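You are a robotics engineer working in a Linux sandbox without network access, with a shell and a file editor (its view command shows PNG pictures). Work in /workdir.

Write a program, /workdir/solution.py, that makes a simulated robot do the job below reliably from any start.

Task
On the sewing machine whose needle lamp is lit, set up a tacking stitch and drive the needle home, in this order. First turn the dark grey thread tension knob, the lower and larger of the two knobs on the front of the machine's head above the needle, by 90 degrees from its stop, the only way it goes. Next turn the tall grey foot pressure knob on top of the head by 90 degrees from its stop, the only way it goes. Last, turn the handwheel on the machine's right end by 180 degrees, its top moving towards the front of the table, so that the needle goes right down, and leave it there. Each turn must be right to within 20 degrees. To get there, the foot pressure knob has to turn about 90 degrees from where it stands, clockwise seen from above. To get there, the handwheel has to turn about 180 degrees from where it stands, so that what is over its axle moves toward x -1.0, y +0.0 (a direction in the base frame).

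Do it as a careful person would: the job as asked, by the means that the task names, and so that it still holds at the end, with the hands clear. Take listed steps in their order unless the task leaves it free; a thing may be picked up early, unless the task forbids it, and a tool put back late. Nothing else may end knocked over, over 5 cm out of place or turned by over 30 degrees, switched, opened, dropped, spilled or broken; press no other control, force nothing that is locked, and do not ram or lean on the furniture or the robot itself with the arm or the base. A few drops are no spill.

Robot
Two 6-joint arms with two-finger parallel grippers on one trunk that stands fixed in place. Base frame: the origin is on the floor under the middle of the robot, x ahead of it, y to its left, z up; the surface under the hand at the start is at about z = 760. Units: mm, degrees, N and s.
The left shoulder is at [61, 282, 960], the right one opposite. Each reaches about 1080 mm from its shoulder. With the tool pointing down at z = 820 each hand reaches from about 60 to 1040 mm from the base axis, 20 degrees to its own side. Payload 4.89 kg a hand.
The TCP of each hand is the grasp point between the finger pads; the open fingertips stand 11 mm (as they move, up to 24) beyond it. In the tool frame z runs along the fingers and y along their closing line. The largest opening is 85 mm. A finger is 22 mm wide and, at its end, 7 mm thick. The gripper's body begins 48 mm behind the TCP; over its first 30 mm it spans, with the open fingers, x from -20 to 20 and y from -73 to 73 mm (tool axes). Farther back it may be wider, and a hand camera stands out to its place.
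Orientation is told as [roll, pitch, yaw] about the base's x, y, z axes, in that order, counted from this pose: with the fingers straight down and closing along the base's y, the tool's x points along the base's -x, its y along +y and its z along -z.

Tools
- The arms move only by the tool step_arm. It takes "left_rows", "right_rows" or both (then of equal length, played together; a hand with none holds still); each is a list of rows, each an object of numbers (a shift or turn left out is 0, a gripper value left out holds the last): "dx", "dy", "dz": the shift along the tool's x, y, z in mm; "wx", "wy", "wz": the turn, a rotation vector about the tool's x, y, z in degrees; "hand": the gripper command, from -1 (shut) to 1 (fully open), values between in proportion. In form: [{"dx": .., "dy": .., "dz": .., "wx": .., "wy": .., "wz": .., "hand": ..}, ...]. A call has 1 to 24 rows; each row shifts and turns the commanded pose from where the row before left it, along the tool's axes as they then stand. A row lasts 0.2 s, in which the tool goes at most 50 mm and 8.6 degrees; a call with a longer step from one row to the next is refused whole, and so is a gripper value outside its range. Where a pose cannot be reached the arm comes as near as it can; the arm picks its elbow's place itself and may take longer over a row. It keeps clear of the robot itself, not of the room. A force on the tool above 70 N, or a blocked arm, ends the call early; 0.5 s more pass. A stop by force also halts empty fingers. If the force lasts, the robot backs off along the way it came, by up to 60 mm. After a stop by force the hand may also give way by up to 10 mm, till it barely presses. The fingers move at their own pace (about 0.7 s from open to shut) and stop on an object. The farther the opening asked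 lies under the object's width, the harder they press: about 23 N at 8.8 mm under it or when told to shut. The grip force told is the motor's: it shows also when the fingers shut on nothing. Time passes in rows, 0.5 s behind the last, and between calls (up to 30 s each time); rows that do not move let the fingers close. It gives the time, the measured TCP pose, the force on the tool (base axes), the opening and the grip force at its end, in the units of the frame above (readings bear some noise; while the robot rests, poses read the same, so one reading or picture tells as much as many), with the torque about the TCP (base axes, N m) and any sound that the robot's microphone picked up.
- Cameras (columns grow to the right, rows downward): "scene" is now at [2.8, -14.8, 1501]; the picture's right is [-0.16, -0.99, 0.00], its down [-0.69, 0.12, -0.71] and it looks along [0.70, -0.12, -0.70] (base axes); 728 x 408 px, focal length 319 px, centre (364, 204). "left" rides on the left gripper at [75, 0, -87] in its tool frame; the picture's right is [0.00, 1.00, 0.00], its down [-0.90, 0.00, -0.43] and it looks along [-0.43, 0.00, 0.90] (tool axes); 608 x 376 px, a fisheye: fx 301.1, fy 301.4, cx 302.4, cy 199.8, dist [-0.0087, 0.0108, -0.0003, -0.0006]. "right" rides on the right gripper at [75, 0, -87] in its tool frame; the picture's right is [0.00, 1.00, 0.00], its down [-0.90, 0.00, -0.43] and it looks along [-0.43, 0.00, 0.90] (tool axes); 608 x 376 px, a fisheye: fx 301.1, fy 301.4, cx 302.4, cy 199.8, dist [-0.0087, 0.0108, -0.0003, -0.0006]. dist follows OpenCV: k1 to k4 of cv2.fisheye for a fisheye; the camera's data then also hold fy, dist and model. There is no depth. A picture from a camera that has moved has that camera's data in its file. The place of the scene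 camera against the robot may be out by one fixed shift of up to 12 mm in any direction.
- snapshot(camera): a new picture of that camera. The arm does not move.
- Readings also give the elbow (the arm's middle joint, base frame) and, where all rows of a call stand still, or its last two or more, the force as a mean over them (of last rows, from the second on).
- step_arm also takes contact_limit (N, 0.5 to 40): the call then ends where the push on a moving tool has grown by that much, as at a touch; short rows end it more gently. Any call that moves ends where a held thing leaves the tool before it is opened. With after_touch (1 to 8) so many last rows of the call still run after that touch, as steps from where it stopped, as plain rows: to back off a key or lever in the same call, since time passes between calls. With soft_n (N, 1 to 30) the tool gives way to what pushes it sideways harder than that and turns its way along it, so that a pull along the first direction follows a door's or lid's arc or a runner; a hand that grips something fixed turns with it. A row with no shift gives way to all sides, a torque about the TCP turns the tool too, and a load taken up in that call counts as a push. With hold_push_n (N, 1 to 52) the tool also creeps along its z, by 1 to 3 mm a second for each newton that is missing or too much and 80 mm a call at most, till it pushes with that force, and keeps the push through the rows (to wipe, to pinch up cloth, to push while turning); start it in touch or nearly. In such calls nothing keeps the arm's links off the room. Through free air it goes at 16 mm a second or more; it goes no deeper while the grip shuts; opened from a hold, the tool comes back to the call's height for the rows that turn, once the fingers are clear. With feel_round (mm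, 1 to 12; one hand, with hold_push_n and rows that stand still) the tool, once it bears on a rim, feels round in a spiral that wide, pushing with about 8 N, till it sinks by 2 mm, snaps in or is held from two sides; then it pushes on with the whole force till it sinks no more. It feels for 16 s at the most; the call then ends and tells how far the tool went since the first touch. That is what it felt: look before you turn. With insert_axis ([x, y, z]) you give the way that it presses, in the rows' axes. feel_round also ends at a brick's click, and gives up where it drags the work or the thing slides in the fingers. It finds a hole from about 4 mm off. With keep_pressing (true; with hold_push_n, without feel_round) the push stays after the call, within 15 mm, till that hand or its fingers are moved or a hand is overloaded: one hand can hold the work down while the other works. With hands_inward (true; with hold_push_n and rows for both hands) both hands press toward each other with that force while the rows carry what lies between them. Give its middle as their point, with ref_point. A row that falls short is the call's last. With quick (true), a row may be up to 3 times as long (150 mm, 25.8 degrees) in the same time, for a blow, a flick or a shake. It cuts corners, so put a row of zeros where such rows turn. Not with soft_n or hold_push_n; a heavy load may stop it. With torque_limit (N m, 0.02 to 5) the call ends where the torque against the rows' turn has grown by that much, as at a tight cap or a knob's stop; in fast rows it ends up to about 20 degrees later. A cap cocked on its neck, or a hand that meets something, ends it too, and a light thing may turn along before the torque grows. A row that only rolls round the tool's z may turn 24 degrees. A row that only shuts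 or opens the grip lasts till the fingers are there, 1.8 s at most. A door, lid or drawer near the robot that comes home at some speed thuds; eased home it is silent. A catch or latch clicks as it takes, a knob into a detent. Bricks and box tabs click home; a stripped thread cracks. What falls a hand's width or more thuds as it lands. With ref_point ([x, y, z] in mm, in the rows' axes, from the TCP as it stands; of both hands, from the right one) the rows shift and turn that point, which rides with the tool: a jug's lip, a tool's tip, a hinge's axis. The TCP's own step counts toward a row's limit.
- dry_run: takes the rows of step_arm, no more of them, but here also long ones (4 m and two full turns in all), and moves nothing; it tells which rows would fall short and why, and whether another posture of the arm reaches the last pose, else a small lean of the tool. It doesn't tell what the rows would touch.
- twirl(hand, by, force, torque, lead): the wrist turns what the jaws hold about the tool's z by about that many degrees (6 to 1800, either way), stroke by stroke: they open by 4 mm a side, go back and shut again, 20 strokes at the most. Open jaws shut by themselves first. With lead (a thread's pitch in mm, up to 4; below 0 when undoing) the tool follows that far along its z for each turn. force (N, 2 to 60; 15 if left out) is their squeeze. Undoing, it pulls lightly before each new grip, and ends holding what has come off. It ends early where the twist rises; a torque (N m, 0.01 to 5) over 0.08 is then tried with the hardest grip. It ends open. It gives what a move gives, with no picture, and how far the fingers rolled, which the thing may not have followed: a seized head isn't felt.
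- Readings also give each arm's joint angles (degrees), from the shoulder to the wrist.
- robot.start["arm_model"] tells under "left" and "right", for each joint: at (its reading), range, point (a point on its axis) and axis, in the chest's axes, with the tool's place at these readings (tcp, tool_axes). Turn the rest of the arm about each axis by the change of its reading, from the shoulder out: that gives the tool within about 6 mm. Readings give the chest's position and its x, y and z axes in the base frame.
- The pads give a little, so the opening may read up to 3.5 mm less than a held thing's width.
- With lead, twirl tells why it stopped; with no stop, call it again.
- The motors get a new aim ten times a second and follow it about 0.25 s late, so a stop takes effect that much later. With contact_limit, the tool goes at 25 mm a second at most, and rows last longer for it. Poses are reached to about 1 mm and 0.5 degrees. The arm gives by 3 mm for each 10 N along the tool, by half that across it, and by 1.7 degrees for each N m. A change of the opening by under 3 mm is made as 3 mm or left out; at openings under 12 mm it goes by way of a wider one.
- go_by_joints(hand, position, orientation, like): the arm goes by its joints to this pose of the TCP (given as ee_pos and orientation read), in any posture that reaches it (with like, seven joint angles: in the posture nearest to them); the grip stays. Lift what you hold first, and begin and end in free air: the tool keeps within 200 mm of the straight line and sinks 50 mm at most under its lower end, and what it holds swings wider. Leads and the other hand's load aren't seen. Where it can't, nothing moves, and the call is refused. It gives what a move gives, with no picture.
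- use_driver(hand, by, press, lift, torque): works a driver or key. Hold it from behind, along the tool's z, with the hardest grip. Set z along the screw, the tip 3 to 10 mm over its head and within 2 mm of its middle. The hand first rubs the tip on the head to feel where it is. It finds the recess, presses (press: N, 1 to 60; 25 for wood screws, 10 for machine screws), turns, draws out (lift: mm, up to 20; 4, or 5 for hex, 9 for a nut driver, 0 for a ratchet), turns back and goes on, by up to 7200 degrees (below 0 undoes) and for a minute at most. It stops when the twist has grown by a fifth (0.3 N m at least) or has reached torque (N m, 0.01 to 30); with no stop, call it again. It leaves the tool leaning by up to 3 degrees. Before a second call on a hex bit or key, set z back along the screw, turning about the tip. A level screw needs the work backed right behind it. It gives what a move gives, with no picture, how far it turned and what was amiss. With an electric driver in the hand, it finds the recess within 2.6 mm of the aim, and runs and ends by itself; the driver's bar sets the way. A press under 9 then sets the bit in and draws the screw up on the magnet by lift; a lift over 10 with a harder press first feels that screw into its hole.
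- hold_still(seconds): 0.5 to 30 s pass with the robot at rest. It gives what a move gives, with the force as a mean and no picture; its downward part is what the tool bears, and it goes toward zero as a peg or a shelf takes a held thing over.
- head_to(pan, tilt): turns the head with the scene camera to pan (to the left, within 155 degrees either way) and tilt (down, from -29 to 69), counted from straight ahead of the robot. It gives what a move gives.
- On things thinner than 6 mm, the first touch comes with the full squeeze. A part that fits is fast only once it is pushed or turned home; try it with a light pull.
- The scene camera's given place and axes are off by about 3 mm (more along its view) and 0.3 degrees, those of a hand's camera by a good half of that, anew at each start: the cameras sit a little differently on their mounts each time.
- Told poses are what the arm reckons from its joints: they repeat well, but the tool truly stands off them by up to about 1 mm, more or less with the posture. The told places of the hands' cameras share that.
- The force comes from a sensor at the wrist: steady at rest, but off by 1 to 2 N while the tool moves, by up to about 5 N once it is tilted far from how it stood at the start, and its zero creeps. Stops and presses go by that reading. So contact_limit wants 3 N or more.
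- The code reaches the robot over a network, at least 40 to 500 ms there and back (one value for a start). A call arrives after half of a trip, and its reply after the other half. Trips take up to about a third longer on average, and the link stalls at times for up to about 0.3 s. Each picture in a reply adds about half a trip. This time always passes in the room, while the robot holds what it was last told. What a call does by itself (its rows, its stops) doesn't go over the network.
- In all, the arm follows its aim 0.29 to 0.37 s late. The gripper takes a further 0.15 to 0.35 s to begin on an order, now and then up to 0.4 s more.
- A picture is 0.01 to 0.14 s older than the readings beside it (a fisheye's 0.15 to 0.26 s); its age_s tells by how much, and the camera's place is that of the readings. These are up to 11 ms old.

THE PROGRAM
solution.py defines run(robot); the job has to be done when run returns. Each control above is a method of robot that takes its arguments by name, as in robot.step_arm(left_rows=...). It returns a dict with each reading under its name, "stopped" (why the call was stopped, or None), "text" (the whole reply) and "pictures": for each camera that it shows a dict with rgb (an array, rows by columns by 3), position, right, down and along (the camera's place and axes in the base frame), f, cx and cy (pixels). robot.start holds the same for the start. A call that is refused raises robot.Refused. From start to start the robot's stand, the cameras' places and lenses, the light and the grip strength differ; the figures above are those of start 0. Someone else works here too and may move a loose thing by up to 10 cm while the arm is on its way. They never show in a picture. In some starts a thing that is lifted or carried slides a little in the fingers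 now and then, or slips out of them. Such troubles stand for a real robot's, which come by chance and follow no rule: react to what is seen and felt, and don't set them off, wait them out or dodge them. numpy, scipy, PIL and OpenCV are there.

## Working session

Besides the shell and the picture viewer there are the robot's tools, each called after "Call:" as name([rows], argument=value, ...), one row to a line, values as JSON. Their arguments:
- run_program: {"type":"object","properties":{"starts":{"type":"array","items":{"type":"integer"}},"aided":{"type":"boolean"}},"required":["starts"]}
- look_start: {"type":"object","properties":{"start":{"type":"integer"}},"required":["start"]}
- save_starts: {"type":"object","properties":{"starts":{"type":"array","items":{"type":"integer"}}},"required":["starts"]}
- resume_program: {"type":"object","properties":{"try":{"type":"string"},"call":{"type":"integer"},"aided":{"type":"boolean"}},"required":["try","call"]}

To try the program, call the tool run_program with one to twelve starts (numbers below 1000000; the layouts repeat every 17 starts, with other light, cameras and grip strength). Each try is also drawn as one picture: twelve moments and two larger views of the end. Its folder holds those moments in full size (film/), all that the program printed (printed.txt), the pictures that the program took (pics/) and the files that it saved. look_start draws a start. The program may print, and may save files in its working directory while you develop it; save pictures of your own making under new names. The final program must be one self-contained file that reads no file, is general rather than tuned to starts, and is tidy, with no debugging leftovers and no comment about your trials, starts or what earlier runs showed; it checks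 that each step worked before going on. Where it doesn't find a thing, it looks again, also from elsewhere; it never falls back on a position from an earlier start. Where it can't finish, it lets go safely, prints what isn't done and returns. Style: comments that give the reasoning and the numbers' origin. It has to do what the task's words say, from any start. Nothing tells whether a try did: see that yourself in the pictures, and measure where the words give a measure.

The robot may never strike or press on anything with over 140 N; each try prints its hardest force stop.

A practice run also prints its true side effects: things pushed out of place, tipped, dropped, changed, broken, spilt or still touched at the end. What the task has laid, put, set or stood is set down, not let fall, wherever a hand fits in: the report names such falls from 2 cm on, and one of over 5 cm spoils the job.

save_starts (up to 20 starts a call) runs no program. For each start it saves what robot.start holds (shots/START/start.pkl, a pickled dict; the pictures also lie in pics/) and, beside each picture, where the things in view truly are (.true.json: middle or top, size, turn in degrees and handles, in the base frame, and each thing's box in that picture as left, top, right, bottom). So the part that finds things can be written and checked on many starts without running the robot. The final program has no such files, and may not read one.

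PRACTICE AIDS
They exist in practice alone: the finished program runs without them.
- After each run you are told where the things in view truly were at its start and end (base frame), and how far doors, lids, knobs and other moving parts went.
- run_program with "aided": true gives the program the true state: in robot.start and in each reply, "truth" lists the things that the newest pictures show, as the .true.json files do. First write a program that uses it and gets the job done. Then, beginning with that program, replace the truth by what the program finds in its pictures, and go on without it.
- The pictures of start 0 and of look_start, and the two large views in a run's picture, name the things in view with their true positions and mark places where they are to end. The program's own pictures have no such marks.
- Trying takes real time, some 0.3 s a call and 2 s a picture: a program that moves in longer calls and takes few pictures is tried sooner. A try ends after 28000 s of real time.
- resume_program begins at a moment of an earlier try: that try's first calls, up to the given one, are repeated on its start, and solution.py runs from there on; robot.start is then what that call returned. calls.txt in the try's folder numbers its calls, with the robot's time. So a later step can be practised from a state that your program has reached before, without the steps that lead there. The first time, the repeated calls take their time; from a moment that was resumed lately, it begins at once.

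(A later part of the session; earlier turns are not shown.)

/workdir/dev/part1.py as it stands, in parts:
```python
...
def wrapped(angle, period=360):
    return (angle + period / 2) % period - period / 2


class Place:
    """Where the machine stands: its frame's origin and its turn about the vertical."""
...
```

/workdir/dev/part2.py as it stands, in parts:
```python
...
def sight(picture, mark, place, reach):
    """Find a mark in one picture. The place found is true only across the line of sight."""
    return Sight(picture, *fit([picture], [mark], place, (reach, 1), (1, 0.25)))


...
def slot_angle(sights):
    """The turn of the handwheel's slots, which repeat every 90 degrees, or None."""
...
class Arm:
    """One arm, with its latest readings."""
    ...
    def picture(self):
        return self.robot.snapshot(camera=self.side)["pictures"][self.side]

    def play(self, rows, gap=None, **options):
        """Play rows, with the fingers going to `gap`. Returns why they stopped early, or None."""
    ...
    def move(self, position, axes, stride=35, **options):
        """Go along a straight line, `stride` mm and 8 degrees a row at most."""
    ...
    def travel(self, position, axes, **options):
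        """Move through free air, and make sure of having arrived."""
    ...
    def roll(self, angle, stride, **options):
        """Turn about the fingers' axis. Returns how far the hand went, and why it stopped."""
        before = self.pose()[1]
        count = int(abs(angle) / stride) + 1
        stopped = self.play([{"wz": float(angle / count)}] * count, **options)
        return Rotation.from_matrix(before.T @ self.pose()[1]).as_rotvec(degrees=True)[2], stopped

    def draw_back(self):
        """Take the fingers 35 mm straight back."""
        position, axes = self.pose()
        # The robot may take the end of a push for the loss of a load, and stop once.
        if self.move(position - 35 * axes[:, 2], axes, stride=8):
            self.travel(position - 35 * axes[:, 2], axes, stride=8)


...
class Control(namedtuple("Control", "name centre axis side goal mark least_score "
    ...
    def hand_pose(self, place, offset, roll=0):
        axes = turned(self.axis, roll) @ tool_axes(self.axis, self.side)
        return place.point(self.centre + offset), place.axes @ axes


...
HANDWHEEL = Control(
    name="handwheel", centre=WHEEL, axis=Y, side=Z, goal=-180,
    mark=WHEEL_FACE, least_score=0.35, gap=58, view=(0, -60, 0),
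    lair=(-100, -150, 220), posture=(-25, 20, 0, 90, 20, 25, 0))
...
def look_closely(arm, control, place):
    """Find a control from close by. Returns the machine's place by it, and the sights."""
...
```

```bash
cd /workdir && cat dev/part1.py
```

```text
"""Set up a tacking stitch on the sewing machine whose needle lamp is lit.

The left hand turns the thread tension knob and the foot pressure knob by 90
degrees each; then the right hand turns the handwheel by 180 degrees.

The program knows what the machine looks like, not where it stands. Flat marks
on the machine are drawn from their measured sizes and slid through space till
they agree with the pictures: roughly with the head's camera, then with a hand's
camera, and once more from close by before each control is touched.

Units: mm, degrees, N, N m.
"""
import warnings
from collections import namedtuple

import cv2
import numpy as np
from scipy.ndimage import gaussian_filter1d, map_coordinates
from scipy.signal import fftconvolve
from scipy.spatial.transform import Rotation


class Failed(Exception):
    """A step can't be carried on with."""


# ---------------------------------------------------------------- the machine
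# Machine frame: the origin is the middle of the tension knob's face; x runs from
# the front to the back, y towards the needle's end, z up. Sizes and colours are
# measured on the machine, in pictures rectified onto each part's plane.

X, Y, Z = np.eye(3)
TABLE_Z = 760                            # the table's height, as the task gives it
TENSION = np.array([0.0, 0.0, 0.0])      # middle of the tension knob's face
FOOT = np.array([88.0, 35.0, 181.0])     # middle of the foot pressure knob's top
WHEEL = np.array([67.0, -407.0, 65.0])   # middle of the handwheel's face
BED_Z = -85                              # the bed lies flush with the table
SLOT_RADII = (17.7, 25.7, 33.7)          # the wheel has four groups of three slots
SLOT_WIDTH = 3.6

# A mark is flat: one of its half sizes is 0. Its layers (shape, RGB) are painted
# in their order, about its centre; what no layer covers is not compared.
Mark = namedtuple("Mark", "centre half layers")


def box(centre, half):
    return lambda p: np.all(np.abs(p - centre) <= half, axis=-1)


def disc(centre, diameter):
    return lambda p: np.linalg.norm(p - centre, axis=-1) <= diameter / 2


def ring(radius, width):
    return lambda p: np.abs(np.linalg.norm(p, axis=-1) - radius) <= width / 2


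PANEL = Mark((9, -275, 100), (0, 60, 44), [
    (box((0, 0, 0), (0, 60, 44)), (125, 124, 126)),        # casing
    (box((0, 0, 0), (0, 51, 35)), (36, 36, 50)),           # panel
    (box((0, 18, 20.5), (0, 25, 9)), (100, 120, 88)),      # stitch counter
    (disc((0, 27, -10), 18), (35, 115, 62)),               # sew button
    (disc((0, -2, -10), 14), (150, 148, 145)),             # lamp button
    (box((0, -36, -10), (0, 11, 9)), (125, 30, 28)),       # power switch
])
# The panel's buttons stand out of its plane; for fine work its flat counter serves.
COUNTER = Mark((9, -257, 120.5), (0, 30, 13), [
    (box((0, 0, 0), (0, 30, 13)), (36, 36, 50)),           # panel
    (box((0, 0, 0), (0, 25, 9)), (110, 130, 95)),          # display
    (box((0, 0, 0), (0, 16, 5)), (72, 85, 62)),            # digits
])
NAME_PLATE = Mark((27.5, -140, 100), (0, 74, 27), [
    (box((0, 0, 0), (0, 74, 27)), (125, 126, 124)),        # casing
    (box((0, 0, 0), (0, 65, 19.5)), (35, 42, 58)),         # plate
    (box((0, 20, 4), (0, 35, 6)), (85, 88, 98)),           # maker's name
    (box((0, -41, 3), (0, 17, 7)), (50, 80, 90)),          # type
])
TOP_PLUGS = Mark((68, 0, 125), (26, 44, 0), [
    (box((0, -8, 0), (26, 34, 0)), (220, 220, 220)),       # top of the head
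    (disc((-1, 34, 0), 19), (220, 220, 220)),
    (disc((-4.5, -2, 0), 21), (65, 65, 65)),               # rubber plugs
    (disc((13.5, -0.5, 0), 14), (65, 65, 65)),
    (disc((8.5, 17, 0), 7), (15, 15, 15)),                 # oil holes
    (disc((-12.5, -33, 0), 7.5), (15, 15, 15)),
    (disc((-1, 34, 0), 14), (30, 30, 30)),                 # needle bar's cap
])
TENSION_FACE = Mark(TENSION, (0, 9, 9), [
    (disc((0, 0, 0), 17), (78, 79, 85)),
    (disc((0, 0, 0), 5.2), (40, 38, 36)),                  # the stud's end
])
# The slots are drawn as whole rings, so that the mark fits at any turn of the wheel.
WHEEL_FACE = Mark(WHEEL, (39, 0, 39), [
    (disc((0, 0, 0), 78), (55, 55, 55)),
    *[(ring(radius, SLOT_WIDTH), (20, 20, 20)) for radius in SLOT_RADII],
])


def turned(axis, degrees):
    return Rotation.from_rotvec(np.asarray(axis) * degrees, degrees=True).as_matrix()


def wrapped(angle, period=360):
    return (angle + period / 2) % period - period / 2


class Place:
    """Where the machine stands: its frame's origin and its turn about the vertical."""

    def __init__(self, origin, yaw):
        self.origin = np.asarray(origin, float)
        self.yaw = yaw
        self.axes = turned(Z, yaw)

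    def point(self, p):
        return self.origin + np.asarray(p, float) @ self.axes.T


# --------------------------------------------------------------------- seeing

def project(picture, points):
    """Columns and rows at which the picture shows these points of the base frame."""
    rays = points - picture["position"]
    x, y, z = (rays @ picture[axis] for axis in ("right", "down", "along"))
    if picture.get("model") == "fisheye":
        r = np.hypot(x, y) + 1e-9
        angle = np.arctan2(r, z)
        scale = angle * np.polyval([*picture["dist"][::-1], 1], angle ** 2) / r
    else:
        scale = 1 / np.maximum(z, 1e-3)
    return (picture["cx"] + picture["f"] * x * scale,
            picture["cy"] + picture.get("fy", picture["f"]) * y * scale)


def opponent(rgb):
    """Brightness, red against green and yellow against blue."""
    return np.asarray(rgb, np.float32) @ np.float32(
        [[1 / 3, 1 / 3, 1 / 3], [0.7, -0.7, 0], [0.25, 0.25, -0.5]]).T


def sample(picture, points, grain, channels=(0, 1, 2)):
    """Opponent colours at the points, channel first, smoothed for samples `grain` apart."""
    distance = np.linalg.norm(points.reshape(-1, 3).mean(0) - picture["position"])
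    blur = max(0.3, 0.35 * grain * picture["f"] / distance)
    image = cv2.GaussianBlur(opponent(picture["rgb"]), (0, 0), blur)
    columns, rows = project(picture, points)
    return np.stack([map_coordinates(image[..., c], [rows, columns], order=1) for c in channels])


def grid(counts, step):
    """Points `step` apart, so many to each side of 0 along x, y and z."""
    ticks = [step * np.arange(-n, n + 1.0) for n in counts]
    return np.stack(np.meshgrid(*ticks, indexing="ij"), axis=-1)


def paint(mark, step):
    """The mark in cells of `step`: colours, channel first, and how much each cell counts."""
    points = grid(np.round(np.divide(mark.half, step)), step)
    flat = np.sign(mark.half)
    total, weight = np.zeros(points.shape), np.zeros(points.shape[:3])
    for shift in grid(flat, step / 3).reshape(-1, 3):    # 3 x 3 samples soften the edges
        colour, covered = np.zeros(points.shape), np.zeros(points.shape[:3], bool)
        for shape, rgb in mark.layers:
            inside = shape(points + shift)
            colour[inside] = rgb
            covered |= inside
        total += colour
        weight += covered
    colours = opponent(total / np.maximum(weight, 1)[..., None])
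    return np.moveaxis(colours, -1, 0), weight / weight.sum()


def likeness(picture, mark, place, counts, step):
    """Normalised correlation of mark and picture, for each shift of a grid about `place`.

    Being normalised, it doesn't depend on the light or the camera's colour cast.
    """
    colours, weight = paint(mark, step)
    colours = colours - (colours * weight).sum(axis=(1, 2, 3), keepdims=True)
    wider = counts + np.array(weight.shape) // 2
    seen = sample(picture, place.point(mark.centre + grid(wider, step)), step).astype(float)

    def slide(values, kernel):
        return fftconvolve(values, kernel[::-1, ::-1, ::-1], mode="valid")

    shared = sum(slide(s, c * weight) for s, c in zip(seen, colours))
    spread = slide((seen ** 2).sum(0), weight) - sum(slide(s, weight) ** 2 for s in seen)
    noise = 3.0    # grey levels: keeps the grain of a blank surface from scoring
    return shared / np.sqrt((np.maximum(spread, 0) + noise ** 2) * (colours ** 2 * weight).sum())


def best_places(pictures, marks, place, reach, step, turns=(0,)):
    """For each of `turns`, (score, place) of the best fit within `reach` of `place`."""
    counts = np.round(np.broadcast_to(reach, 3) / step).astype(int)
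    middle = np.mean([mark.centre for mark in marks], axis=0)
    for turn in turns:
        # Turning about the marks' middle keeps them where they were.
        yaw = place.yaw + turn
        tried = Place(place.point(middle) - turned(Z, yaw) @ middle, yaw)
        scores = np.mean([likeness(picture, mark, tried, counts, step)
                          for picture in pictures for mark in marks], axis=0)
        cell = np.unravel_index(scores.argmax(), scores.shape)
        yield scores[cell], Place(tried.point((cell - counts) * step), yaw)


def fit(pictures, marks, place, *passes):
    """Narrow the machine's place down in passes of (reach, step[, turns]): (score, place)."""
    for search in passes:
        score, place = max(best_places(pictures, marks, place, *search), key=lambda found: found[0])
    return score, place
```

```bash
cd /workdir && cat dev/part2.py && cat dev/tail.py && ls runs
```

```text
Sight = namedtuple("Sight", "picture score place")


def sight(picture, mark, place, reach):
    """Find a mark in one picture. The place found is true only across the line of sight."""
    return Sight(picture, *fit([picture], [mark], place, (reach, 1), (1, 0.25)))


def crossing(sights, mark):
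    """The machine's place, from the point where the lines of sight to a mark pass closest."""
    across, aims = [], []
    for seen in sights:
        eye = seen.picture["position"]
        line = seen.place.point(mark.centre) - eye
        across.append(np.eye(3) - np.outer(line, line) / (line @ line))
        aims.append(across[-1] @ eye)
    centre = np.linalg.solve(sum(across), sum(aims))
    place = sights[0].place
    return Place(centre - place.axes @ mark.centre, place.yaw)


def around(sights, control, radii):
    """Brightness round a control's axis, a value a degree, as a mean over radii and sights."""
    spokes = np.array([turned(control.axis, angle) @ control.side for angle in range(360)])
    points = control.centre + np.multiply.outer(radii, spokes)
    return np.mean([sample(seen.picture, seen.place.point(points), 0.5, [0]) for seen in sights],
                   axis=(0, 1, 2))


def pointer_angle(sights):
    """Where the white line on the tension knob's face points, or None if it doesn't show."""
    profile = around(sights, TENSION_KNOB, np.arange(4.5, 8.1, 0.5))
    # The line is narrow: it is brighter than the face 25 degrees to both sides of it.
    ridge = profile - np.maximum(np.roll(profile, 25), np.roll(profile, -25))
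    ridge = gaussian_filter1d(ridge, 4, mode="wrap")
    return float(ridge.argmax()) if ridge.max() > 0.08 * np.median(profile) else None


def slot_angle(sights):
    """The turn of the handwheel's slots, which repeat every 90 degrees, or None."""
    # The two outer rings of slots are set against the metal just inside them, so
    # that a finger or a shadow, which covers both, counts for nothing.
    slots = around(sights, HANDWHEEL, SLOT_RADII[1:])
    metal = around(sights, HANDWHEEL, np.subtract(SLOT_RADII[1:], 4))
    wave = np.mean((metal - slots) * np.exp(4j * np.radians(np.arange(360))))
    return np.degrees(np.angle(wave)) / 4 if abs(wave) > 0.06 * metal.mean() else None


def lamp_is_lit(picture, place):
    """The lamp makes the bed by the needle about half as bright again as the rest of it."""
    by_needle, elsewhere = (
        np.median(sample(picture, place.point(centre + grid(counts, 5)), 5, [0]))
        for centre, counts in (((60, 40, BED_Z), (8, 8, 0)), ((-60, -150, BED_Z), (4, 16, 0))))
    return by_needle > 1.2 * elsewhere


def spot_machine(picture):
    """The lit machine's place to about 20 mm from one picture of the head's camera, or None."""
    # All of the table top within the arms' reach, the machine facing the robot more or less.
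    table = Place((675, 250, TABLE_Z - BED_Z), 0)
    marks = [PANEL, NAME_PLATE]
    rough = best_places([picture], marks, table, (350, 550, 8), 8, range(-24, 25, 12))
    for _, place in sorted(rough, key=lambda found: -found[0]):
        score, place = fit([picture], marks, place, ((24, 24, 12), 3, range(-8, 9, 2)))
        # The machine scores about 0.8, the likest other things up to 0.6.
        if score > 0.68 and lamp_is_lit(picture, place):
            return place
    return None


# --------------------------------------------------------------------- moving

HAND_DOWN = np.diag([-1.0, 1.0, -1.0])    # the tool's axes at orientation [0, 0, 0]
MAX_ROWS = 24
MAX_GAP = 85


def tool_axes(along, camera_side):
    """Tool axes with the fingers along one direction and the camera towards the other."""
    y = np.cross(along, camera_side)
    y /= np.linalg.norm(y)
    return np.column_stack([np.cross(y, along), y, along])


class Arm:
    """One arm, with its latest readings."""

    def __init__(self, robot, side):
        self.robot, self.side, self.reply = robot, side, robot.start

    def read(self, name):
        return self.reply[f"{self.side}_{name}"]

    def pose(self):
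        turn = Rotation.from_euler("xyz", self.read("orientation"), degrees=True)
        return np.array(self.read("ee_pos")), turn.as_matrix() @ HAND_DOWN

    def picture(self):
        return self.robot.snapshot(camera=self.side)["pictures"][self.side]

    def play(self, rows, gap=None, **options):
        """Play rows, with the fingers going to `gap`. Returns why they stopped early, or None."""
        if gap is not None:
            rows = [{**row, "hand": 2 * gap / MAX_GAP - 1} for row in rows]
        for first in range(0, len(rows), MAX_ROWS):
            part = {f"{self.side}_rows": rows[first:first + MAX_ROWS]}
            self.reply = self.robot.step_arm(**part, **options)
            if self.reply["stopped"]:
                break
        return self.reply["stopped"]

    def move(self, position, axes, stride=35, **options):
        """Go along a straight line, `stride` mm and 8 degrees a row at most."""
        here, now = self.pose()
        shift = position - here
        turn = Rotation.from_matrix(now.T @ axes).as_rotvec(degrees=True)
        count = int(max(np.linalg.norm(shift) / stride, np.linalg.norm(turn) / 8)) + 1
        rows = []
        for _ in range(count):
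            values = np.concatenate([now.T @ shift, turn]) / count
            rows.append(dict(zip(("dx", "dy", "dz", "wx", "wy", "wz"), values.tolist())))
            now = now @ turned(turn, 1 / count)
        return self.play(rows, **options)

    def is_at(self, position, axes):
        here, now = self.pose()
        askew = np.degrees(Rotation.from_matrix(now.T @ axes).magnitude())
        return np.linalg.norm(position - here) < 3 and askew < 2

    def travel(self, position, axes, **options):
        """Move through free air, and make sure of having arrived."""
        for _ in range(3):
            stopped = self.move(position, axes, **options)
            if stopped:
                raise Failed(f"the {self.side} arm was held up on its way ({stopped})")
            if self.is_at(position, axes):
                return
        raise Failed(f"the {self.side} arm can't reach {np.round(position)}")

    def change_posture(self, position, axes, posture):
        """Go by the joints to a pose high over the table, in the given posture."""
        with warnings.catch_warnings():
            warnings.simplefilter("ignore")    # at a pitch of 90 any of the equal triples will do
            angles = Rotation.from_matrix(axes @ HAND_DOWN).as_euler("xyz", degrees=True)
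        for higher in (0, 40, 80):
            try:
                self.reply = self.robot.go_by_joints(
                    hand=self.side, position=(position + higher * Z).tolist(),
                    orientation=angles.tolist(), like=list(posture))
            except self.robot.Refused:
                continue
            if self.reply["stopped"]:
                raise Failed(f"the {self.side} arm was held up on its way ({self.reply['stopped']})")
            if self.read("joint angles")[5] * posture[5] > 0:    # the wrist is bent the right way
                return
        raise Failed(f"the {self.side} arm can't take the posture that it needs")

    def roll(self, angle, stride, **options):
        """Turn about the fingers' axis. Returns how far the hand went, and why it stopped."""
        before = self.pose()[1]
        count = int(abs(angle) / stride) + 1
        stopped = self.play([{"wz": float(angle / count)}] * count, **options)
        return Rotation.from_matrix(before.T @ self.pose()[1]).as_rotvec(degrees=True)[2], stopped

    def draw_back(self):
        """Take the fingers 35 mm straight back."""
        position, axes = self.pose()
        # The robot may take the end of a push for the loss of a load, and stop once.
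        if self.move(position - 35 * axes[:, 2], axes, stride=8):
            self.travel(position - 35 * axes[:, 2], axes, stride=8)


# ------------------------------------------------------------------- the controls

class Control(namedtuple("Control", "name centre axis side goal mark least_score "
                                    "gap view lair posture")):
    """A thing to turn; directions and points are in the machine's frame.

    axis: the way the fingers point at it; turns count clockwise looking along it.
    side: where the hand's camera is at a roll of 0. goal: the turn asked for.
    mark, least_score: what it is found by. gap: the fingers' opening on the way to it.
    view: where the hand stands to look at it, from its centre.
    lair: where the hand changes its posture, from its centre. posture: the joints there.
    """

    def hand_pose(self, place, offset, roll=0):
        axes = turned(self.axis, roll) @ tool_axes(self.axis, self.side)
        return place.point(self.centre + offset), place.axes @ axes


TENSION_KNOB = Control(
    name="thread tension knob", centre=TENSION, axis=X, side=Z, goal=90,
    mark=TENSION_FACE, least_score=0.4, gap=44, view=(-50, 0, 15),
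    lair=(-170, -20, 300), posture=(10, -10, 0, 105, 0, -100, 0))
FOOT_KNOB = Control(
    name="foot pressure knob", centre=FOOT, axis=-Z, side=-X, goal=90,
    mark=TOP_PLUGS, least_score=0.6, gap=38, view=(-30, -15, 55),
    lair=(-220, 0, 150), posture=(0, -10, 0, 95, 85, 90, 0))
HANDWHEEL = Control(
    name="handwheel", centre=WHEEL, axis=Y, side=Z, goal=-180,
    mark=WHEEL_FACE, least_score=0.35, gap=58, view=(0, -60, 0),
    lair=(-100, -150, 220), posture=(-25, 20, 0, 90, 20, 25, 0))

GOOD_ENOUGH = 6      # a turn further off than this is corrected
TOLERANCE = 20       # what the task allows


def find_machine(robot, left, right):
    """Find the lit machine with the head's camera, looking round if it doesn't show at once."""
    place = spot_machine(robot.start["pictures"]["scene"])
    if place:
        return place
    for arm, outwards in ((left, 1), (right, -1)):    # the hands may be hiding it
        position, axes = arm.pose()
        arm.move(np.array([350, outwards * 450, position[2]]), axes)
    for pan, tilt in ((10, 40), (-20, 40), (40, 40), (10, 55)):
        robot.head_to(pan=pan, tilt=tilt)
        place = spot_machine(robot.snapshot(camera="scene")["pictures"]["scene"])
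        if place:
            return place
    raise Failed("no sewing machine with a lit needle lamp is to be seen")


def survey(arm, place):
    """Fix the machine's place to a few mm and a degree with the left hand's camera."""
    axes = place.axes @ tool_axes(turned(Y, 25) @ X, Z)
    for stands in (((-130, -190, 150), (-130, -30, 150)), ((-150, -160, 200), (-150, 10, 200))):
        pictures = []
        for stand in stands:
            arm.travel(place.point(stand), axes)
            pictures.append(arm.picture())
        score, found = fit(pictures, [COUNTER, NAME_PLATE, TOP_PLUGS], place,
                           (40, 3, range(-6, 7, 3)), (4, 1, np.arange(-2, 2.1, 0.5)))
        if score > 0.55:
            return found
    raise Failed("the hand's camera doesn't find the machine where the head's camera saw it")


def look_closely(arm, control, place):
    """Find a control from close by. Returns the machine's place by it, and the sights."""
    for farther, reach in ((0, 10), (40, 25), (15, 15)):
        sights = []
        for roll in np.sign(control.goal) * np.array([85, -85]):
            offset = control.view - farther * control.axis
            arm.travel(*control.hand_pose(place, offset, roll), gap=control.gap)
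            sights.append(sight(arm.picture(), control.mark, place, reach))
        if min(seen.score for seen in sights) > control.least_score:
            found = crossing(sights, control.mark)
            print('   LOOK', control.name, found.point(control.centre), [round(float(s.score), 2) for s in sights])
            return found, sights
    raise Failed(f"the {control.name} isn't to be seen")


def twist_knob(arm, knob, place, width, depth, angle):
    """Grip a knob `depth` deep, turn it, let go. Returns the turn felt, and if it met a stop."""
    tips = 23.5
    roll = -angle / 2
    grip = (depth - tips) * knob.axis
    arm.travel(*knob.hand_pose(place, grip - 25 * knob.axis, roll), gap=knob.gap)
    went, blocked = 0, False
    if not arm.move(*knob.hand_pose(place, grip, roll), stride=4, contact_limit=6):
        arm.play([{}], gap=0)
        if abs(arm.read("finger_gap") - width) < 4:
            went, blocked = arm.roll(angle, 4, torque_limit=0.15)
            if abs(arm.read("finger_gap") - width) >= 4:
                raise Failed(f"the {knob.name} slipped from the fingers")
    arm.play([{}], gap=knob.gap)
    arm.draw_back()
    return went, bool(blocked)


def set_tension(arm, place):
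    knob = TENSION_KNOB
    place, pictures = look_closely(arm, knob, place)
    at_stop = pointer_angle(pictures)
    goal, gone = knob.goal, 0
    for _ in range(4):
        went, blocked = twist_knob(arm, knob, place, 23, 12, goal - gone)
        place, pictures = look_closely(arm, knob, place)
        pointer = pointer_angle(pictures)
        gone = gone + went if None in (pointer, at_stop) else wrapped(pointer - at_stop)
        print(f"{knob.name}: {gone:.0f} degrees")
        if abs(goal - gone) < GOOD_ENOUGH:
            break
        if blocked and abs(gone) < GOOD_ENOUGH:
            goal = -goal
    return goal - gone


def set_foot_pressure(arm, place):
    knob = FOOT_KNOB
    gone = 0
    for _ in range(3):
        place, _ = look_closely(arm, knob, place)
        went, blocked = twist_knob(arm, knob, place, 17, 16, knob.goal - gone)
        gone += went
        print(f"{knob.name}: {gone:.0f} degrees")
        if abs(knob.goal - gone) < GOOD_ENOUGH:
            break
    return knob.goal - gone


def lower_needle(arm, place):
    wheel = HANDWHEEL
    place, pictures = look_closely(arm, wheel, place)
    at_top = slot_angle(pictures)

    def measured(pictures, expected):
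        angle = slot_angle(pictures)
        if None in (angle, at_top):
            raise Failed("the handwheel's slots aren't to be seen")
        return expected + wrapped(angle - at_top - expected, 90)

    gone = 0
    for push in (15, 15, 15, 15):
        angle = wheel.goal - gone
        tips = 19
        arm.travel(*wheel.hand_pose(place, -(tips + 12) * wheel.axis, -angle / 2), gap=wheel.gap)
        if arm.move(*wheel.hand_pose(place, -(tips - 8) * wheel.axis, -angle / 2), stride=2, contact_limit=4):
            arm.play([{}] * 3, hold_push_n=push, keep_pressing=True)
            strokes = int(np.ceil(abs(angle) / 30))
            for _ in range(strokes):
                went, stopped = arm.roll(angle / strokes, 5.5, hold_push_n=push, keep_pressing=True)
                gone = measured([sight(arm.picture(), wheel.mark, place, 5)], gone + went)
                print('   stroke', went, gone)
                if stopped:
                    break
        arm.draw_back()
        place, pictures = look_closely(arm, wheel, place)
        gone = measured(pictures, gone)
        print(f"{wheel.name}: {gone:.0f} degrees")
        if abs(wheel.goal - gone) < GOOD_ENOUGH:
            break
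    return wheel.goal - gone


def run(robot):
    left, right = Arm(robot, "left"), Arm(robot, "right")
    place = find_machine(robot, left, right)
    print('coarse', place.origin, place.yaw)
    right.change_posture(*HANDWHEEL.hand_pose(place, HANDWHEEL.lair), HANDWHEEL.posture)
    left.change_posture(*TENSION_KNOB.hand_pose(place, TENSION_KNOB.lair), TENSION_KNOB.posture)
    place = survey(left, place)
    print('survey', place.origin, place.yaw)
    for arm, control, step in ((left, TENSION_KNOB, set_tension), (left, FOOT_KNOB, set_foot_pressure), (right, HANDWHEEL, lower_needle)):
        if control is FOOT_KNOB:
            arm.change_posture(*control.hand_pose(place, control.lair), control.posture)
        arm.travel(*control.hand_pose(place, control.view - 40 * control.axis))
        step(arm, place)
        arm.travel(*control.hand_pose(place, control.view - 40 * control.axis))
        arm.travel(*control.hand_pose(place, control.lair))


# ---- development only
import pickle as _pk
np.set_printoptions(suppress=True, precision=1, linewidth=160)
_n=[0]
_fit=fit
def fit(pictures,marks,place,*passes):
    sc,pl=_fit(pictures,marks,place,*passes)
    _n[0]+=1
    if len(marks)>1: print('  FIT',_n[0],len(marks),marks[0].centre,round(float(sc),2),pl.origin,pl.yaw)
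    _pk.dump((pictures,pl.origin,pl.yaw),open(f'fit{_n[0]:02d}.pkl','wb'))
    return sc,pl
_play=Arm.play
def _p(self,rows,gap=None,**o):
    r=_play(self,rows,gap,**o)
    if o or r or len(rows)==1: print('     play',self.reply['time'],len(rows),gap,list(o.values()),str(r)[10:70],*[self.read(k) for k in ('ee_pos','wrist_force','moment','finger_gap','finger_force')])
    return r
Arm.play=_p
002_start1
003_start0
004_start0
005_start0
005_start1
006_start2
006_start7
008_start3
009_start3
009_start4
010_start10
010_start4
010_start5
010_start6
010_start7
010_start8
```

```bash
cd /workdir && ls runs/010_start5 && cat runs/010_start5/calls.txt | tail -70 && tail -60 runs/010_start5/printed.txt
```

```text
calls.txt
film
film.png
fit01.pkl
fit02.pkl
fit03.pkl
fit04.pkl
fit05.pkl
fit06.pkl
fit07.pkl
fit08.pkl
fit09.pkl
fit10.pkl
fit11.pkl
fit12.pkl
fit13.pkl
fit14.pkl
fit15.pkl
fit16.pkl
fit17.pkl
fit18.pkl
fit19.pkl
fit20.pkl
fit21.pkl
fit22.pkl
pics
printed.txt
solution.py
15 37.0 s step_arm
16 38.6 s step_arm
17 40.3 s step_arm
18 42.2 s step_arm
19 42.3 s snapshot
20 47.6 s step_arm
21 47.7 s snapshot
22 50.7 s step_arm
23 53.2 s step_arm
24 57.8 s go_by_joints
25 59.8 s step_arm
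26 62.7 s step_arm
27 62.8 s snapshot
28 68.7 s step_arm
29 68.9 s snapshot
30 71.3 s step_arm
31 73.5 s step_arm
32 74.8 s step_arm
33 80.2 s step_arm
34 81.5 s step_arm
35 83.2 s step_arm
36 85.1 s step_arm
37 87.1 s step_arm
38 89.4 s step_arm
39 92.3 s step_arm
40 92.5 s snapshot
41 98.5 s step_arm
42 98.6 s snapshot
43 100.4 s step_arm
44 103.0 s step_arm
45 105.1 s step_arm
46 105.9 s step_arm
47 106.0 s snapshot
48 108.6 s step_arm
49 113.7 s step_arm
50 114.0 s snapshot
51 119.9 s step_arm
52 120.1 s snapshot
53 121.9 s step_arm
54 124.5 s step_arm
55 126.5 s step_arm
56 128.1 s step_arm
57 128.2 s snapshot
58 130.8 s step_arm
59 135.5 s step_arm
60 135.6 s snapshot
61 141.6 s step_arm
62 141.8 s snapshot
63 143.6 s step_arm
64 146.2 s step_arm
65 148.1 s step_arm
66 149.3 s step_arm
67 149.5 s snapshot
68 152.0 s step_arm
69 156.7 s step_arm
70 156.8 s snapshot
71 162.9 s step_arm
72 163.1 s snapshot
73 165.0 s step_arm
74 167.6 s step_arm
75 169.9 s step_arm
76 171.8 s step_arm
77 171.9 s snapshot
78 174.4 s step_arm
79 178.7 s step_arm
80 178.9 s snapshot
81 184.8 s step_arm
82 185.0 s snapshot
83 188.9 s step_arm
84 191.2 s step_arm
  FIT 1 2 (9, -275, 100) 0.84 [644. 258. 857.] 0
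coarse [644. 258. 857.] 0
  FIT 2 3 (9, -257, 120.5) 0.82 [652.5 256.8 846. ] -1.5
survey [652.5 256.8 846. ] -1.5
   LOOK thread tension knob [648.3 253.4 844.7] [0.74, 0.71]
     play 29.6 7 None [6]  [636.9, 253.2, 844.5] [-2.9, -1.6, 0.0] [-0.03, -0.08, 0.03] 44.0 0.0
     play 31.7 1 0 []  [636.7, 253.0, 844.9] [-2.8, -3.1, 1.2] [-0.02, 0.12, 0.25] 23.5 24.4
     play 37.0 23 None [0.15]  [636.5, 253.6, 844.9] [-3.0, -0.9, 0.6] [-0.05, -0.23, 0.1] 23.5 23.7
     play 38.6 1 44 []  [636.5, 253.5, 844.9] [-3.0, -1.7, 0.0] [-0.03, -0.07, 0.04] 44.4 0.1
   LOOK thread tension knob [648.  253.7 845. ] [0.73, 0.71]
thread tension knob: 90 degrees
   LOOK foot pressure knob [ 738.3  287.2 1025.6] [0.82, 0.88]
     play 73.5 7 None [6]  [738.8, 286.9, 1032.6] [0.2, -0.1, 0.5] [0.0, 0.03, 0.01] 38.5 0.0
     play 74.8 1 0 []  [737.6, 288.5, 1032.8] [-5.4, 4.5, 1.3] [-0.02, -0.03, -0.01] 17.2 23.5
     play 80.2 23 None [0.15]  [737.4, 286.6, 1032.8] [-3.9, 1.0, 0.6] [-0.03, 0.0, 0.01] 17.2 23.2
     play 81.5 1 38 []  [738.1, 286.3, 1032.8] [0.3, 0.6, 0.2] [-0.1, 0.03, -0.01] 38.1 0.1
foot pressure knob: 90 degrees
   LOOK handwheel [ 713.8 -155.8  910. ] [0.62, 0.62]
     play 100.4 1 58 []  [713.0, -186.7, 910.1] [-1.5, -2.0, 0.7] [-0.11, -0.16, -0.34] 58.3 0.2
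     play 103.0 10 None [4]  row 10 (right hand): the force on the tool changed by as mu [713.5, -173.1, 910.4] [-0.9, -3.0, -0.3] [-0.04, -0.15, -0.3] 58.1 0.1
     play 105.1 3 None [15, True]  [713.6, -171.4, 910.8] [-1.9, -11.9, 3.4] [0.09, -0.21, -0.26] 61.6 2.7
     play 105.9 6 None [15, True]  row 1 (right hand): the held thing left the tool; the comma [713.8, -172.8, 910.7] [-1.6, -2.0, 0.6] [-0.1, -0.14, -0.35] 58.3 0.1
   stroke 0.20052293691292722 -0.5944984979873932
   LOOK handwheel [ 713.8 -156.3  910.5] [0.62, 0.62]
handwheel: -1 degrees
     play 121.9 1 58 []  [712.9, -187.2, 910.5] [-1.4, -2.2, 0.1] [-0.03, -0.17, -0.34] 58.3 0.1
     play 124.5 10 None [4]  row 10 (right hand): the force on the tool changed by as mu [713.5, -173.0, 910.8] [-1.6, -2.4, 0.4] [-0.12, -0.16, -0.35] 58.3 0.1
     play 126.5 3 None [15, True]  [713.6, -172.8, 910.9] [-3.5, -18.5, 2.1] [0.11, -0.19, -0.09] 57.6 8.5
     play 128.1 6 None [15, True]  row 5 (right hand): the held thing left the tool; the comma [713.5, -173.2, 911.2] [-1.5, -1.6, 0.7] [-0.14, -0.12, -0.35] 58.1 0.1
   stroke -14.798845813438328 -17.714094347147807
   LOOK handwheel [ 713.9 -156.2  910.4] [0.62, 0.62]
handwheel: -18 degrees
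     play 143.6 1 58 []  [712.8, -186.3, 910.8] [-1.2, -1.5, 0.4] [-0.08, -0.17, -0.31] 58.1 0.1
     play 146.2 10 None [4]  row 10 (right hand): the force on the tool changed by as mu [713.9, -173.1, 911.0] [-1.2, -2.5, -0.1] [-0.05, -0.16, -0.36] 58.1 0.1
     play 148.1 3 None [15, True]  [713.7, -172.0, 911.5] [-2.5, -12.2, 2.5] [0.17, -0.13, -0.21] 59.6 2.4
     play 149.3 5 None [15, True]  row 3 (right hand): the held thing left the tool; the comma [713.1, -172.8, 911.7] [-0.7, -4.3, -0.5] [-0.04, -0.16, -0.23] 57.6 0.2
   stroke -6.600161383532881 -25.925802410017045
   LOOK handwheel [ 714.  -155.8  910.2] [0.62, 0.63]
handwheel: -30 degrees
     play 167.6 10 None [4]  row 10 (right hand): the force on the tool changed by as mu [713.1, -173.1, 909.9] [-1.0, -4.1, -0.6] [0.0, -0.16, -0.27] 58.1 0.1
     play 169.9 3 None [15, True]  [713.2, -173.4, 909.9] [-1.9, -15.7, 0.4] [-0.07, -0.14, -0.11] 56.1 3.5
     play 171.8 5 None [15, True]  row 5 (right hand): the held thing left the tool; the comma [712.6, -173.6, 910.4] [-2.7, -3.6, -0.7] [-0.07, -0.22, -0.31] 54.3 0.1
   stroke -22.500698225826444 -48.885579409093474
   LOOK handwheel [ 713.7 -156.6  910. ] [0.62, 0.63]
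handwheel: -54 degrees
```

```bash
cd /workdir && cat runs/010_start5/calls.txt | sed -n 34,42p && cat > dev/wheeltest.py <<'EOF'


def run(robot):
    right = Arm(robot, "right")
    arm = right
    wheel = HANDWHEEL
    place = Place((652.5, 256.8, 846.), -1.5)
    place = Place((648.5, 253.5, 845.), -0.5)
    arm.travel(*wheel.hand_pose(place, wheel.view - 40 * wheel.axis))
    place, sights = look_closely(arm, wheel, place)
    at_top = slot_angle(sights)
    def measured(pictures, expected):
        angle = slot_angle(pictures)
        return expected + wrapped(angle - at_top - expected, 90)
    gone = 0
    angle = -180
    R = 29
    def pose(depth):
        p, a = wheel.hand_pose(place, (depth - 23.5) * wheel.axis, -angle / 2)
        return p + R * a[:, 1] * np.sign(a[2, 1]), a
    s = np.sign(pose(0)[1][2, 1]); print('sign', s)
    arm.travel(*pose(-12), gap=0)
    arm.play([{}], gap=0)
    if arm.move(*pose(8), stride=2, contact_limit=4):
        arm.play([{}] * 3, hold_push_n=15, keep_pressing=True)
        for _ in range(6):
            went, stopped = arm.roll(-30, 5.5, hold_push_n=15, keep_pressing=True, ref_point=[0, float(-s * R), 0])
            seen = sight(arm.picture(), wheel.mark, place, 5)
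            gone = measured([seen], gone + went)
            print('   stroke', went, gone, seen.score)
    arm.draw_back()
    place, sights = look_closely(arm, wheel, place)
    print('final', measured(sights, gone))
EOF
cat dev/part1.py dev/part2.py dev/tail.py dev/wheeltest.py > solution.py
```

```text
34 81.5 s step_arm
35 83.2 s step_arm
36 85.1 s step_arm
37 87.1 s step_arm
38 89.4 s step_arm
39 92.3 s step_arm
40 92.5 s snapshot
41 98.5 s step_arm
42 98.6 s snapshot
```

Call:
resume_program(try="010_start5", call=37)

```text
start 5: the program ran to its end; ended at 133 s after 26 calls; force stops 0; side effects: none; picture: runs/011_start5/film.png
truly, at the start (base frame, mm): thread tension knob middle [656.0, 253.0, 845.0], turned to 0.0 degrees (shut 0.0, open 180.0); foot pressure knob middle [736.0, 288.0, 997.0], turned to 0.0 degrees (shut 0.0, open 180.0); handwheel middle [715.0, -142.0, 910.0], turned to 0.0 degrees (shut 0.0, open 360.0); pre-tension knob middle [661.0, 214.0, 948.0], turned to 90.0 degrees (shut 0.0, open 180.0); power switch middle [651.0, -58.0, 936.0], turned to 14.0 degrees (shut -14.0, open 14.0); needle lamp button middle [652.0, -24.0, 936.0], slid to -0.0 (shut 0.0, open 3.0); sew button middle [651.0, 5.0, 936.0], slid to -0.0 (shut 0.0, open 3.0); winder spindle middle [715.0, 0.0, 985.0], turned to 0.0 degrees (shut 0.0, open 360.0); bobbin winder latch middle [719.0, -31.0, 993.0], turned to 0.0 degrees (shut 0.0, open 26.0)
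truly, at the end (base frame, mm): thread tension knob middle [656.0, 253.0, 845.0], turned to 89.9 degrees (shut 0.0, open 180.0); foot pressure knob middle [736.0, 288.0, 997.0], turned to 90.9 degrees (shut 0.0, open 180.0); handwheel middle [715.0, -142.0, 910.0], turned to 175.1 degrees (shut 0.0, open 360.0); empty bobbin middle [794.0, -220.0, 768.0], turned -90.0 degrees; empty bobbin middle [794.0, -186.0, 768.0], turned -90.0 degrees; power switch middle [651.0, -58.0, 936.0], turned to 14.0 degrees (shut -14.0, open 14.0); bobbin tray middle [810.0, -220.0, 767.0], turned -90.0 degrees; bobbin middle [827.0, -190.0, 768.0], turned -90.0 degrees; feather trim middle [638.0, -320.0, 761.0], its own corners [[620.0, -191.0, 761.0], [620.0, -449.0, 761.0], [650.0, -451.0, 761.0], [650.0, -189.0, 761.0]], 100% lying open; stitch length dial middle [653.0, -30.0, 858.0], turned to 0.0 degrees (shut -90.0, open 90.0); needle lamp button middle [652.0, -24.0, 936.0], slid to -0.0 (shut 0.0, open 3.0); bobbin winder latch middle [719.0, -31.0, 993.0], turned to 0.0 degrees (shut 0.0, open 26.0); reverse lever middle [631.0, -50.0, 816.0], turned to -0.0 degrees (shut 0.0, open 24.0); winder spindle middle [715.0, 0.0, 985.0], turned to 0.0 degrees (shut 0.0, open 360.0); sew button middle [651.0, 5.0, 936.0], slid to -0.0 (shut 0.0, open 3.0); sewing machine cord middle [917.0, -230.0, 769.0]
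truly, parts that move: thread tension knob turns from 0 (shut) to 180 (open) degrees: 0 at the start, 0 to 89.9 on the way, 89.9 at the end; foot pressure knob turns from 0 (shut) to 180 (open) degrees: 0 at the start, 0 to 90.9 on the way, 90.9 at the end; handwheel turns from 0 (shut) to 360 (open) degrees: 0 at the start, -0.2 to 175.1 on the way, 175.1 at the end; pre-tension knob turns from 0 (shut) to 180 (open) degrees: 90 at the start, 90 to 90 on the way, 90 at the end; power switch turns from -14 (shut) to 14 (open) degrees: 14 at the start, 14 to 14 on the way, 14 at the end; needle lamp button slides from 0 (shut) to 3 (open) mm: -0 at the start, -0 to -0 on the way, -0 at the end; sew button slides from 0 (shut) to 3 (open) mm: -0 at the start, -0 to -0 on the way, -0 at the end; winder spindle turns from 0 (shut) to 360 (open) degrees: 0 at the start, 0 to 0 on the way, 0 at the end
   LOOK handwheel [ 714.  -156.   910.3] [0.63, 0.62]
sign -1.0
     play 102.3 1 0 []  [713.4, -191.0, 938.6] [-1.7, -1.9, 0.8] [-0.15, -0.19, -0.39] 0.0 19.2
     play 104.8 10 None [4]  row 10 (right hand): the force on the tool changed by as mu [713.7, -177.2, 939.7] [-1.4, -2.2, 0.2] [-0.06, -0.15, -0.36] 0.0 14.9
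     play 106.1 3 None [15, True]  [713.7, -177.2, 939.7] [-3.2, -14.0, 0.7] [-0.12, -0.18, -0.15] 0.0 13.9
     play 108.0 6 None [15, True, [0, 29.0, 0]]  [700.2, -177.1, 936.2] [-1.8, -14.8, 2.4] [-0.15, -0.12, -0.16] 0.0 14.2
   stroke -30.000138605877623 -30.68608343072708 0.32925082709228826
     play 110.9 6 None [15, True, [0, 29.0, 0]]  [689.3, -177.1, 925.9] [-2.8, -14.7, 1.5] [-0.09, -0.12, -0.24] 0.0 14.8
   stroke -29.801765475552138 -58.95973210962574 0.2831504527221495
     play 113.8 6 None [15, True, [0, 29.0, 0]]  [684.8, -177.2, 911.3] [-4.2, -14.0, 4.1] [-0.01, -0.19, -0.28] 0.0 14.2
   stroke -30.295863264743687 -88.82304956398184 0.30417332997356555
     play 116.7 6 None [15, True, [0, 29.0, 0]]  [688.6, -177.2, 896.4] [-3.0, -14.1, 1.9] [0.07, -0.16, -0.23] 0.0 13.8
   stroke -29.701887197020252 -118.74464633083807 0.3519858553190111
     play 119.5 6 None [15, True, [0, 29.0, 0]]  [698.8, -177.2, 885.5] [-3.7, -14.2, 1.0] [0.07, -0.16, -0.23] 0.0 14.3
   stroke -30.200062006595804 -148.01551284155764 0.37169244378370053
     play 122.4 6 None [15, True, [0, 29.0, 0]]  [713.8, -177.1, 881.1] [-4.4, -15.0, 0.6] [-0.1, -0.18, -0.23] 0.0 13.8
   stroke -29.800977703461236 -177.7638519697158 0.39607967419534523
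     play 126.6 1 58 []  [712.9, -216.1, 909.7] [-1.3, -1.6, 0.4] [-0.07, -0.15, -0.33] 58.1 0.1
   LOOK handwheel [ 714.1 -155.9  910.5] [0.61, 0.62]
final -175.0798028456382
```

```bash
cd /workdir && ls runs/011_start5/pics && cat dev/mont.py | head -30
```

```text
055_right.json
055_right.png
058_right.json
058_right.png
065_right.json
065_right.png
068_right.json
068_right.png
070_right.json
070_right.png
072_right.json
072_right.png
075_right.json
075_right.png
077_right.json
077_right.png
081_right.json
081_right.png
084_right.json
084_right.png
import sys,pickle,cv2,numpy as np
def mont(files,out,cols=2,s=1.5):
    ims=[]
    for f in files:
        im=pickle.load(open(f,'rb'))['rgb'][:,:,::-1].copy() if f.endswith('pkl') else cv2.imread(f)
        im=cv2.resize(im,(int(608*s),int(376*s)),interpolation=cv2.INTER_CUBIC)
        cv2.putText(im,'/'.join(f.split('/')[-2:]),(10,22),0,0.6,(0,255,255),2); ims.append(im)
    while len(ims)%cols: ims.append(np.zeros_like(ims[0]))
    cv2.imwrite(out,np.vstack([np.hstack(ims[i:i+cols]) for i in range(0,len(ims),cols)]))
if __name__=='__main__': mont(sys.argv[4:],sys.argv[1],int(sys.argv[2]),float(sys.argv[3]))
```

View /workdir/runs/011_start5/film.png

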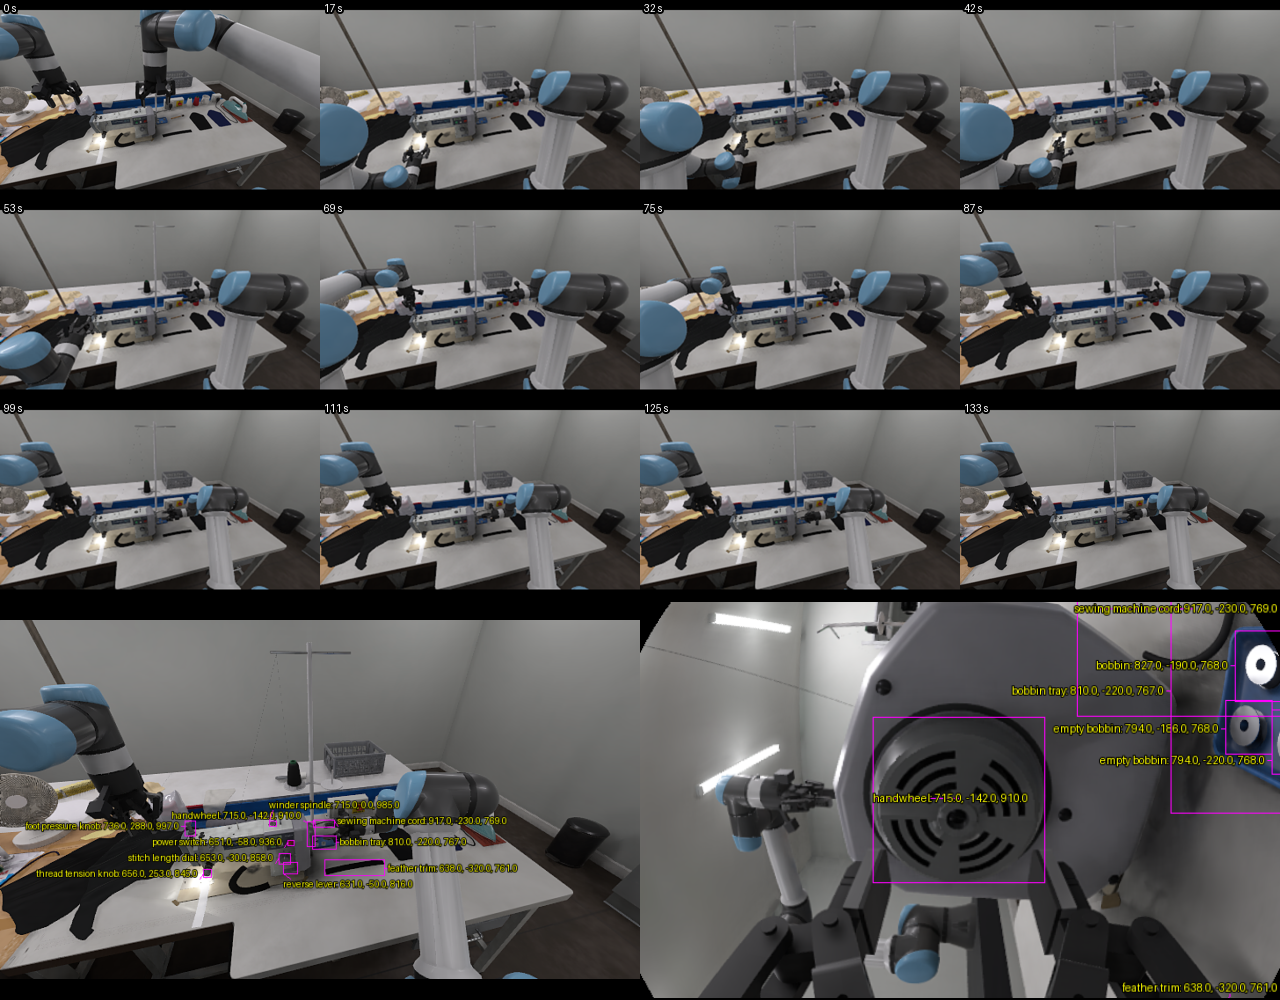

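```bash
cd /workdir && python dev/mont.py m.png 3 0.9 runs/011_start5/pics/0{58,65,68,72,77,81}_right.png
```

```text
(no output)
```

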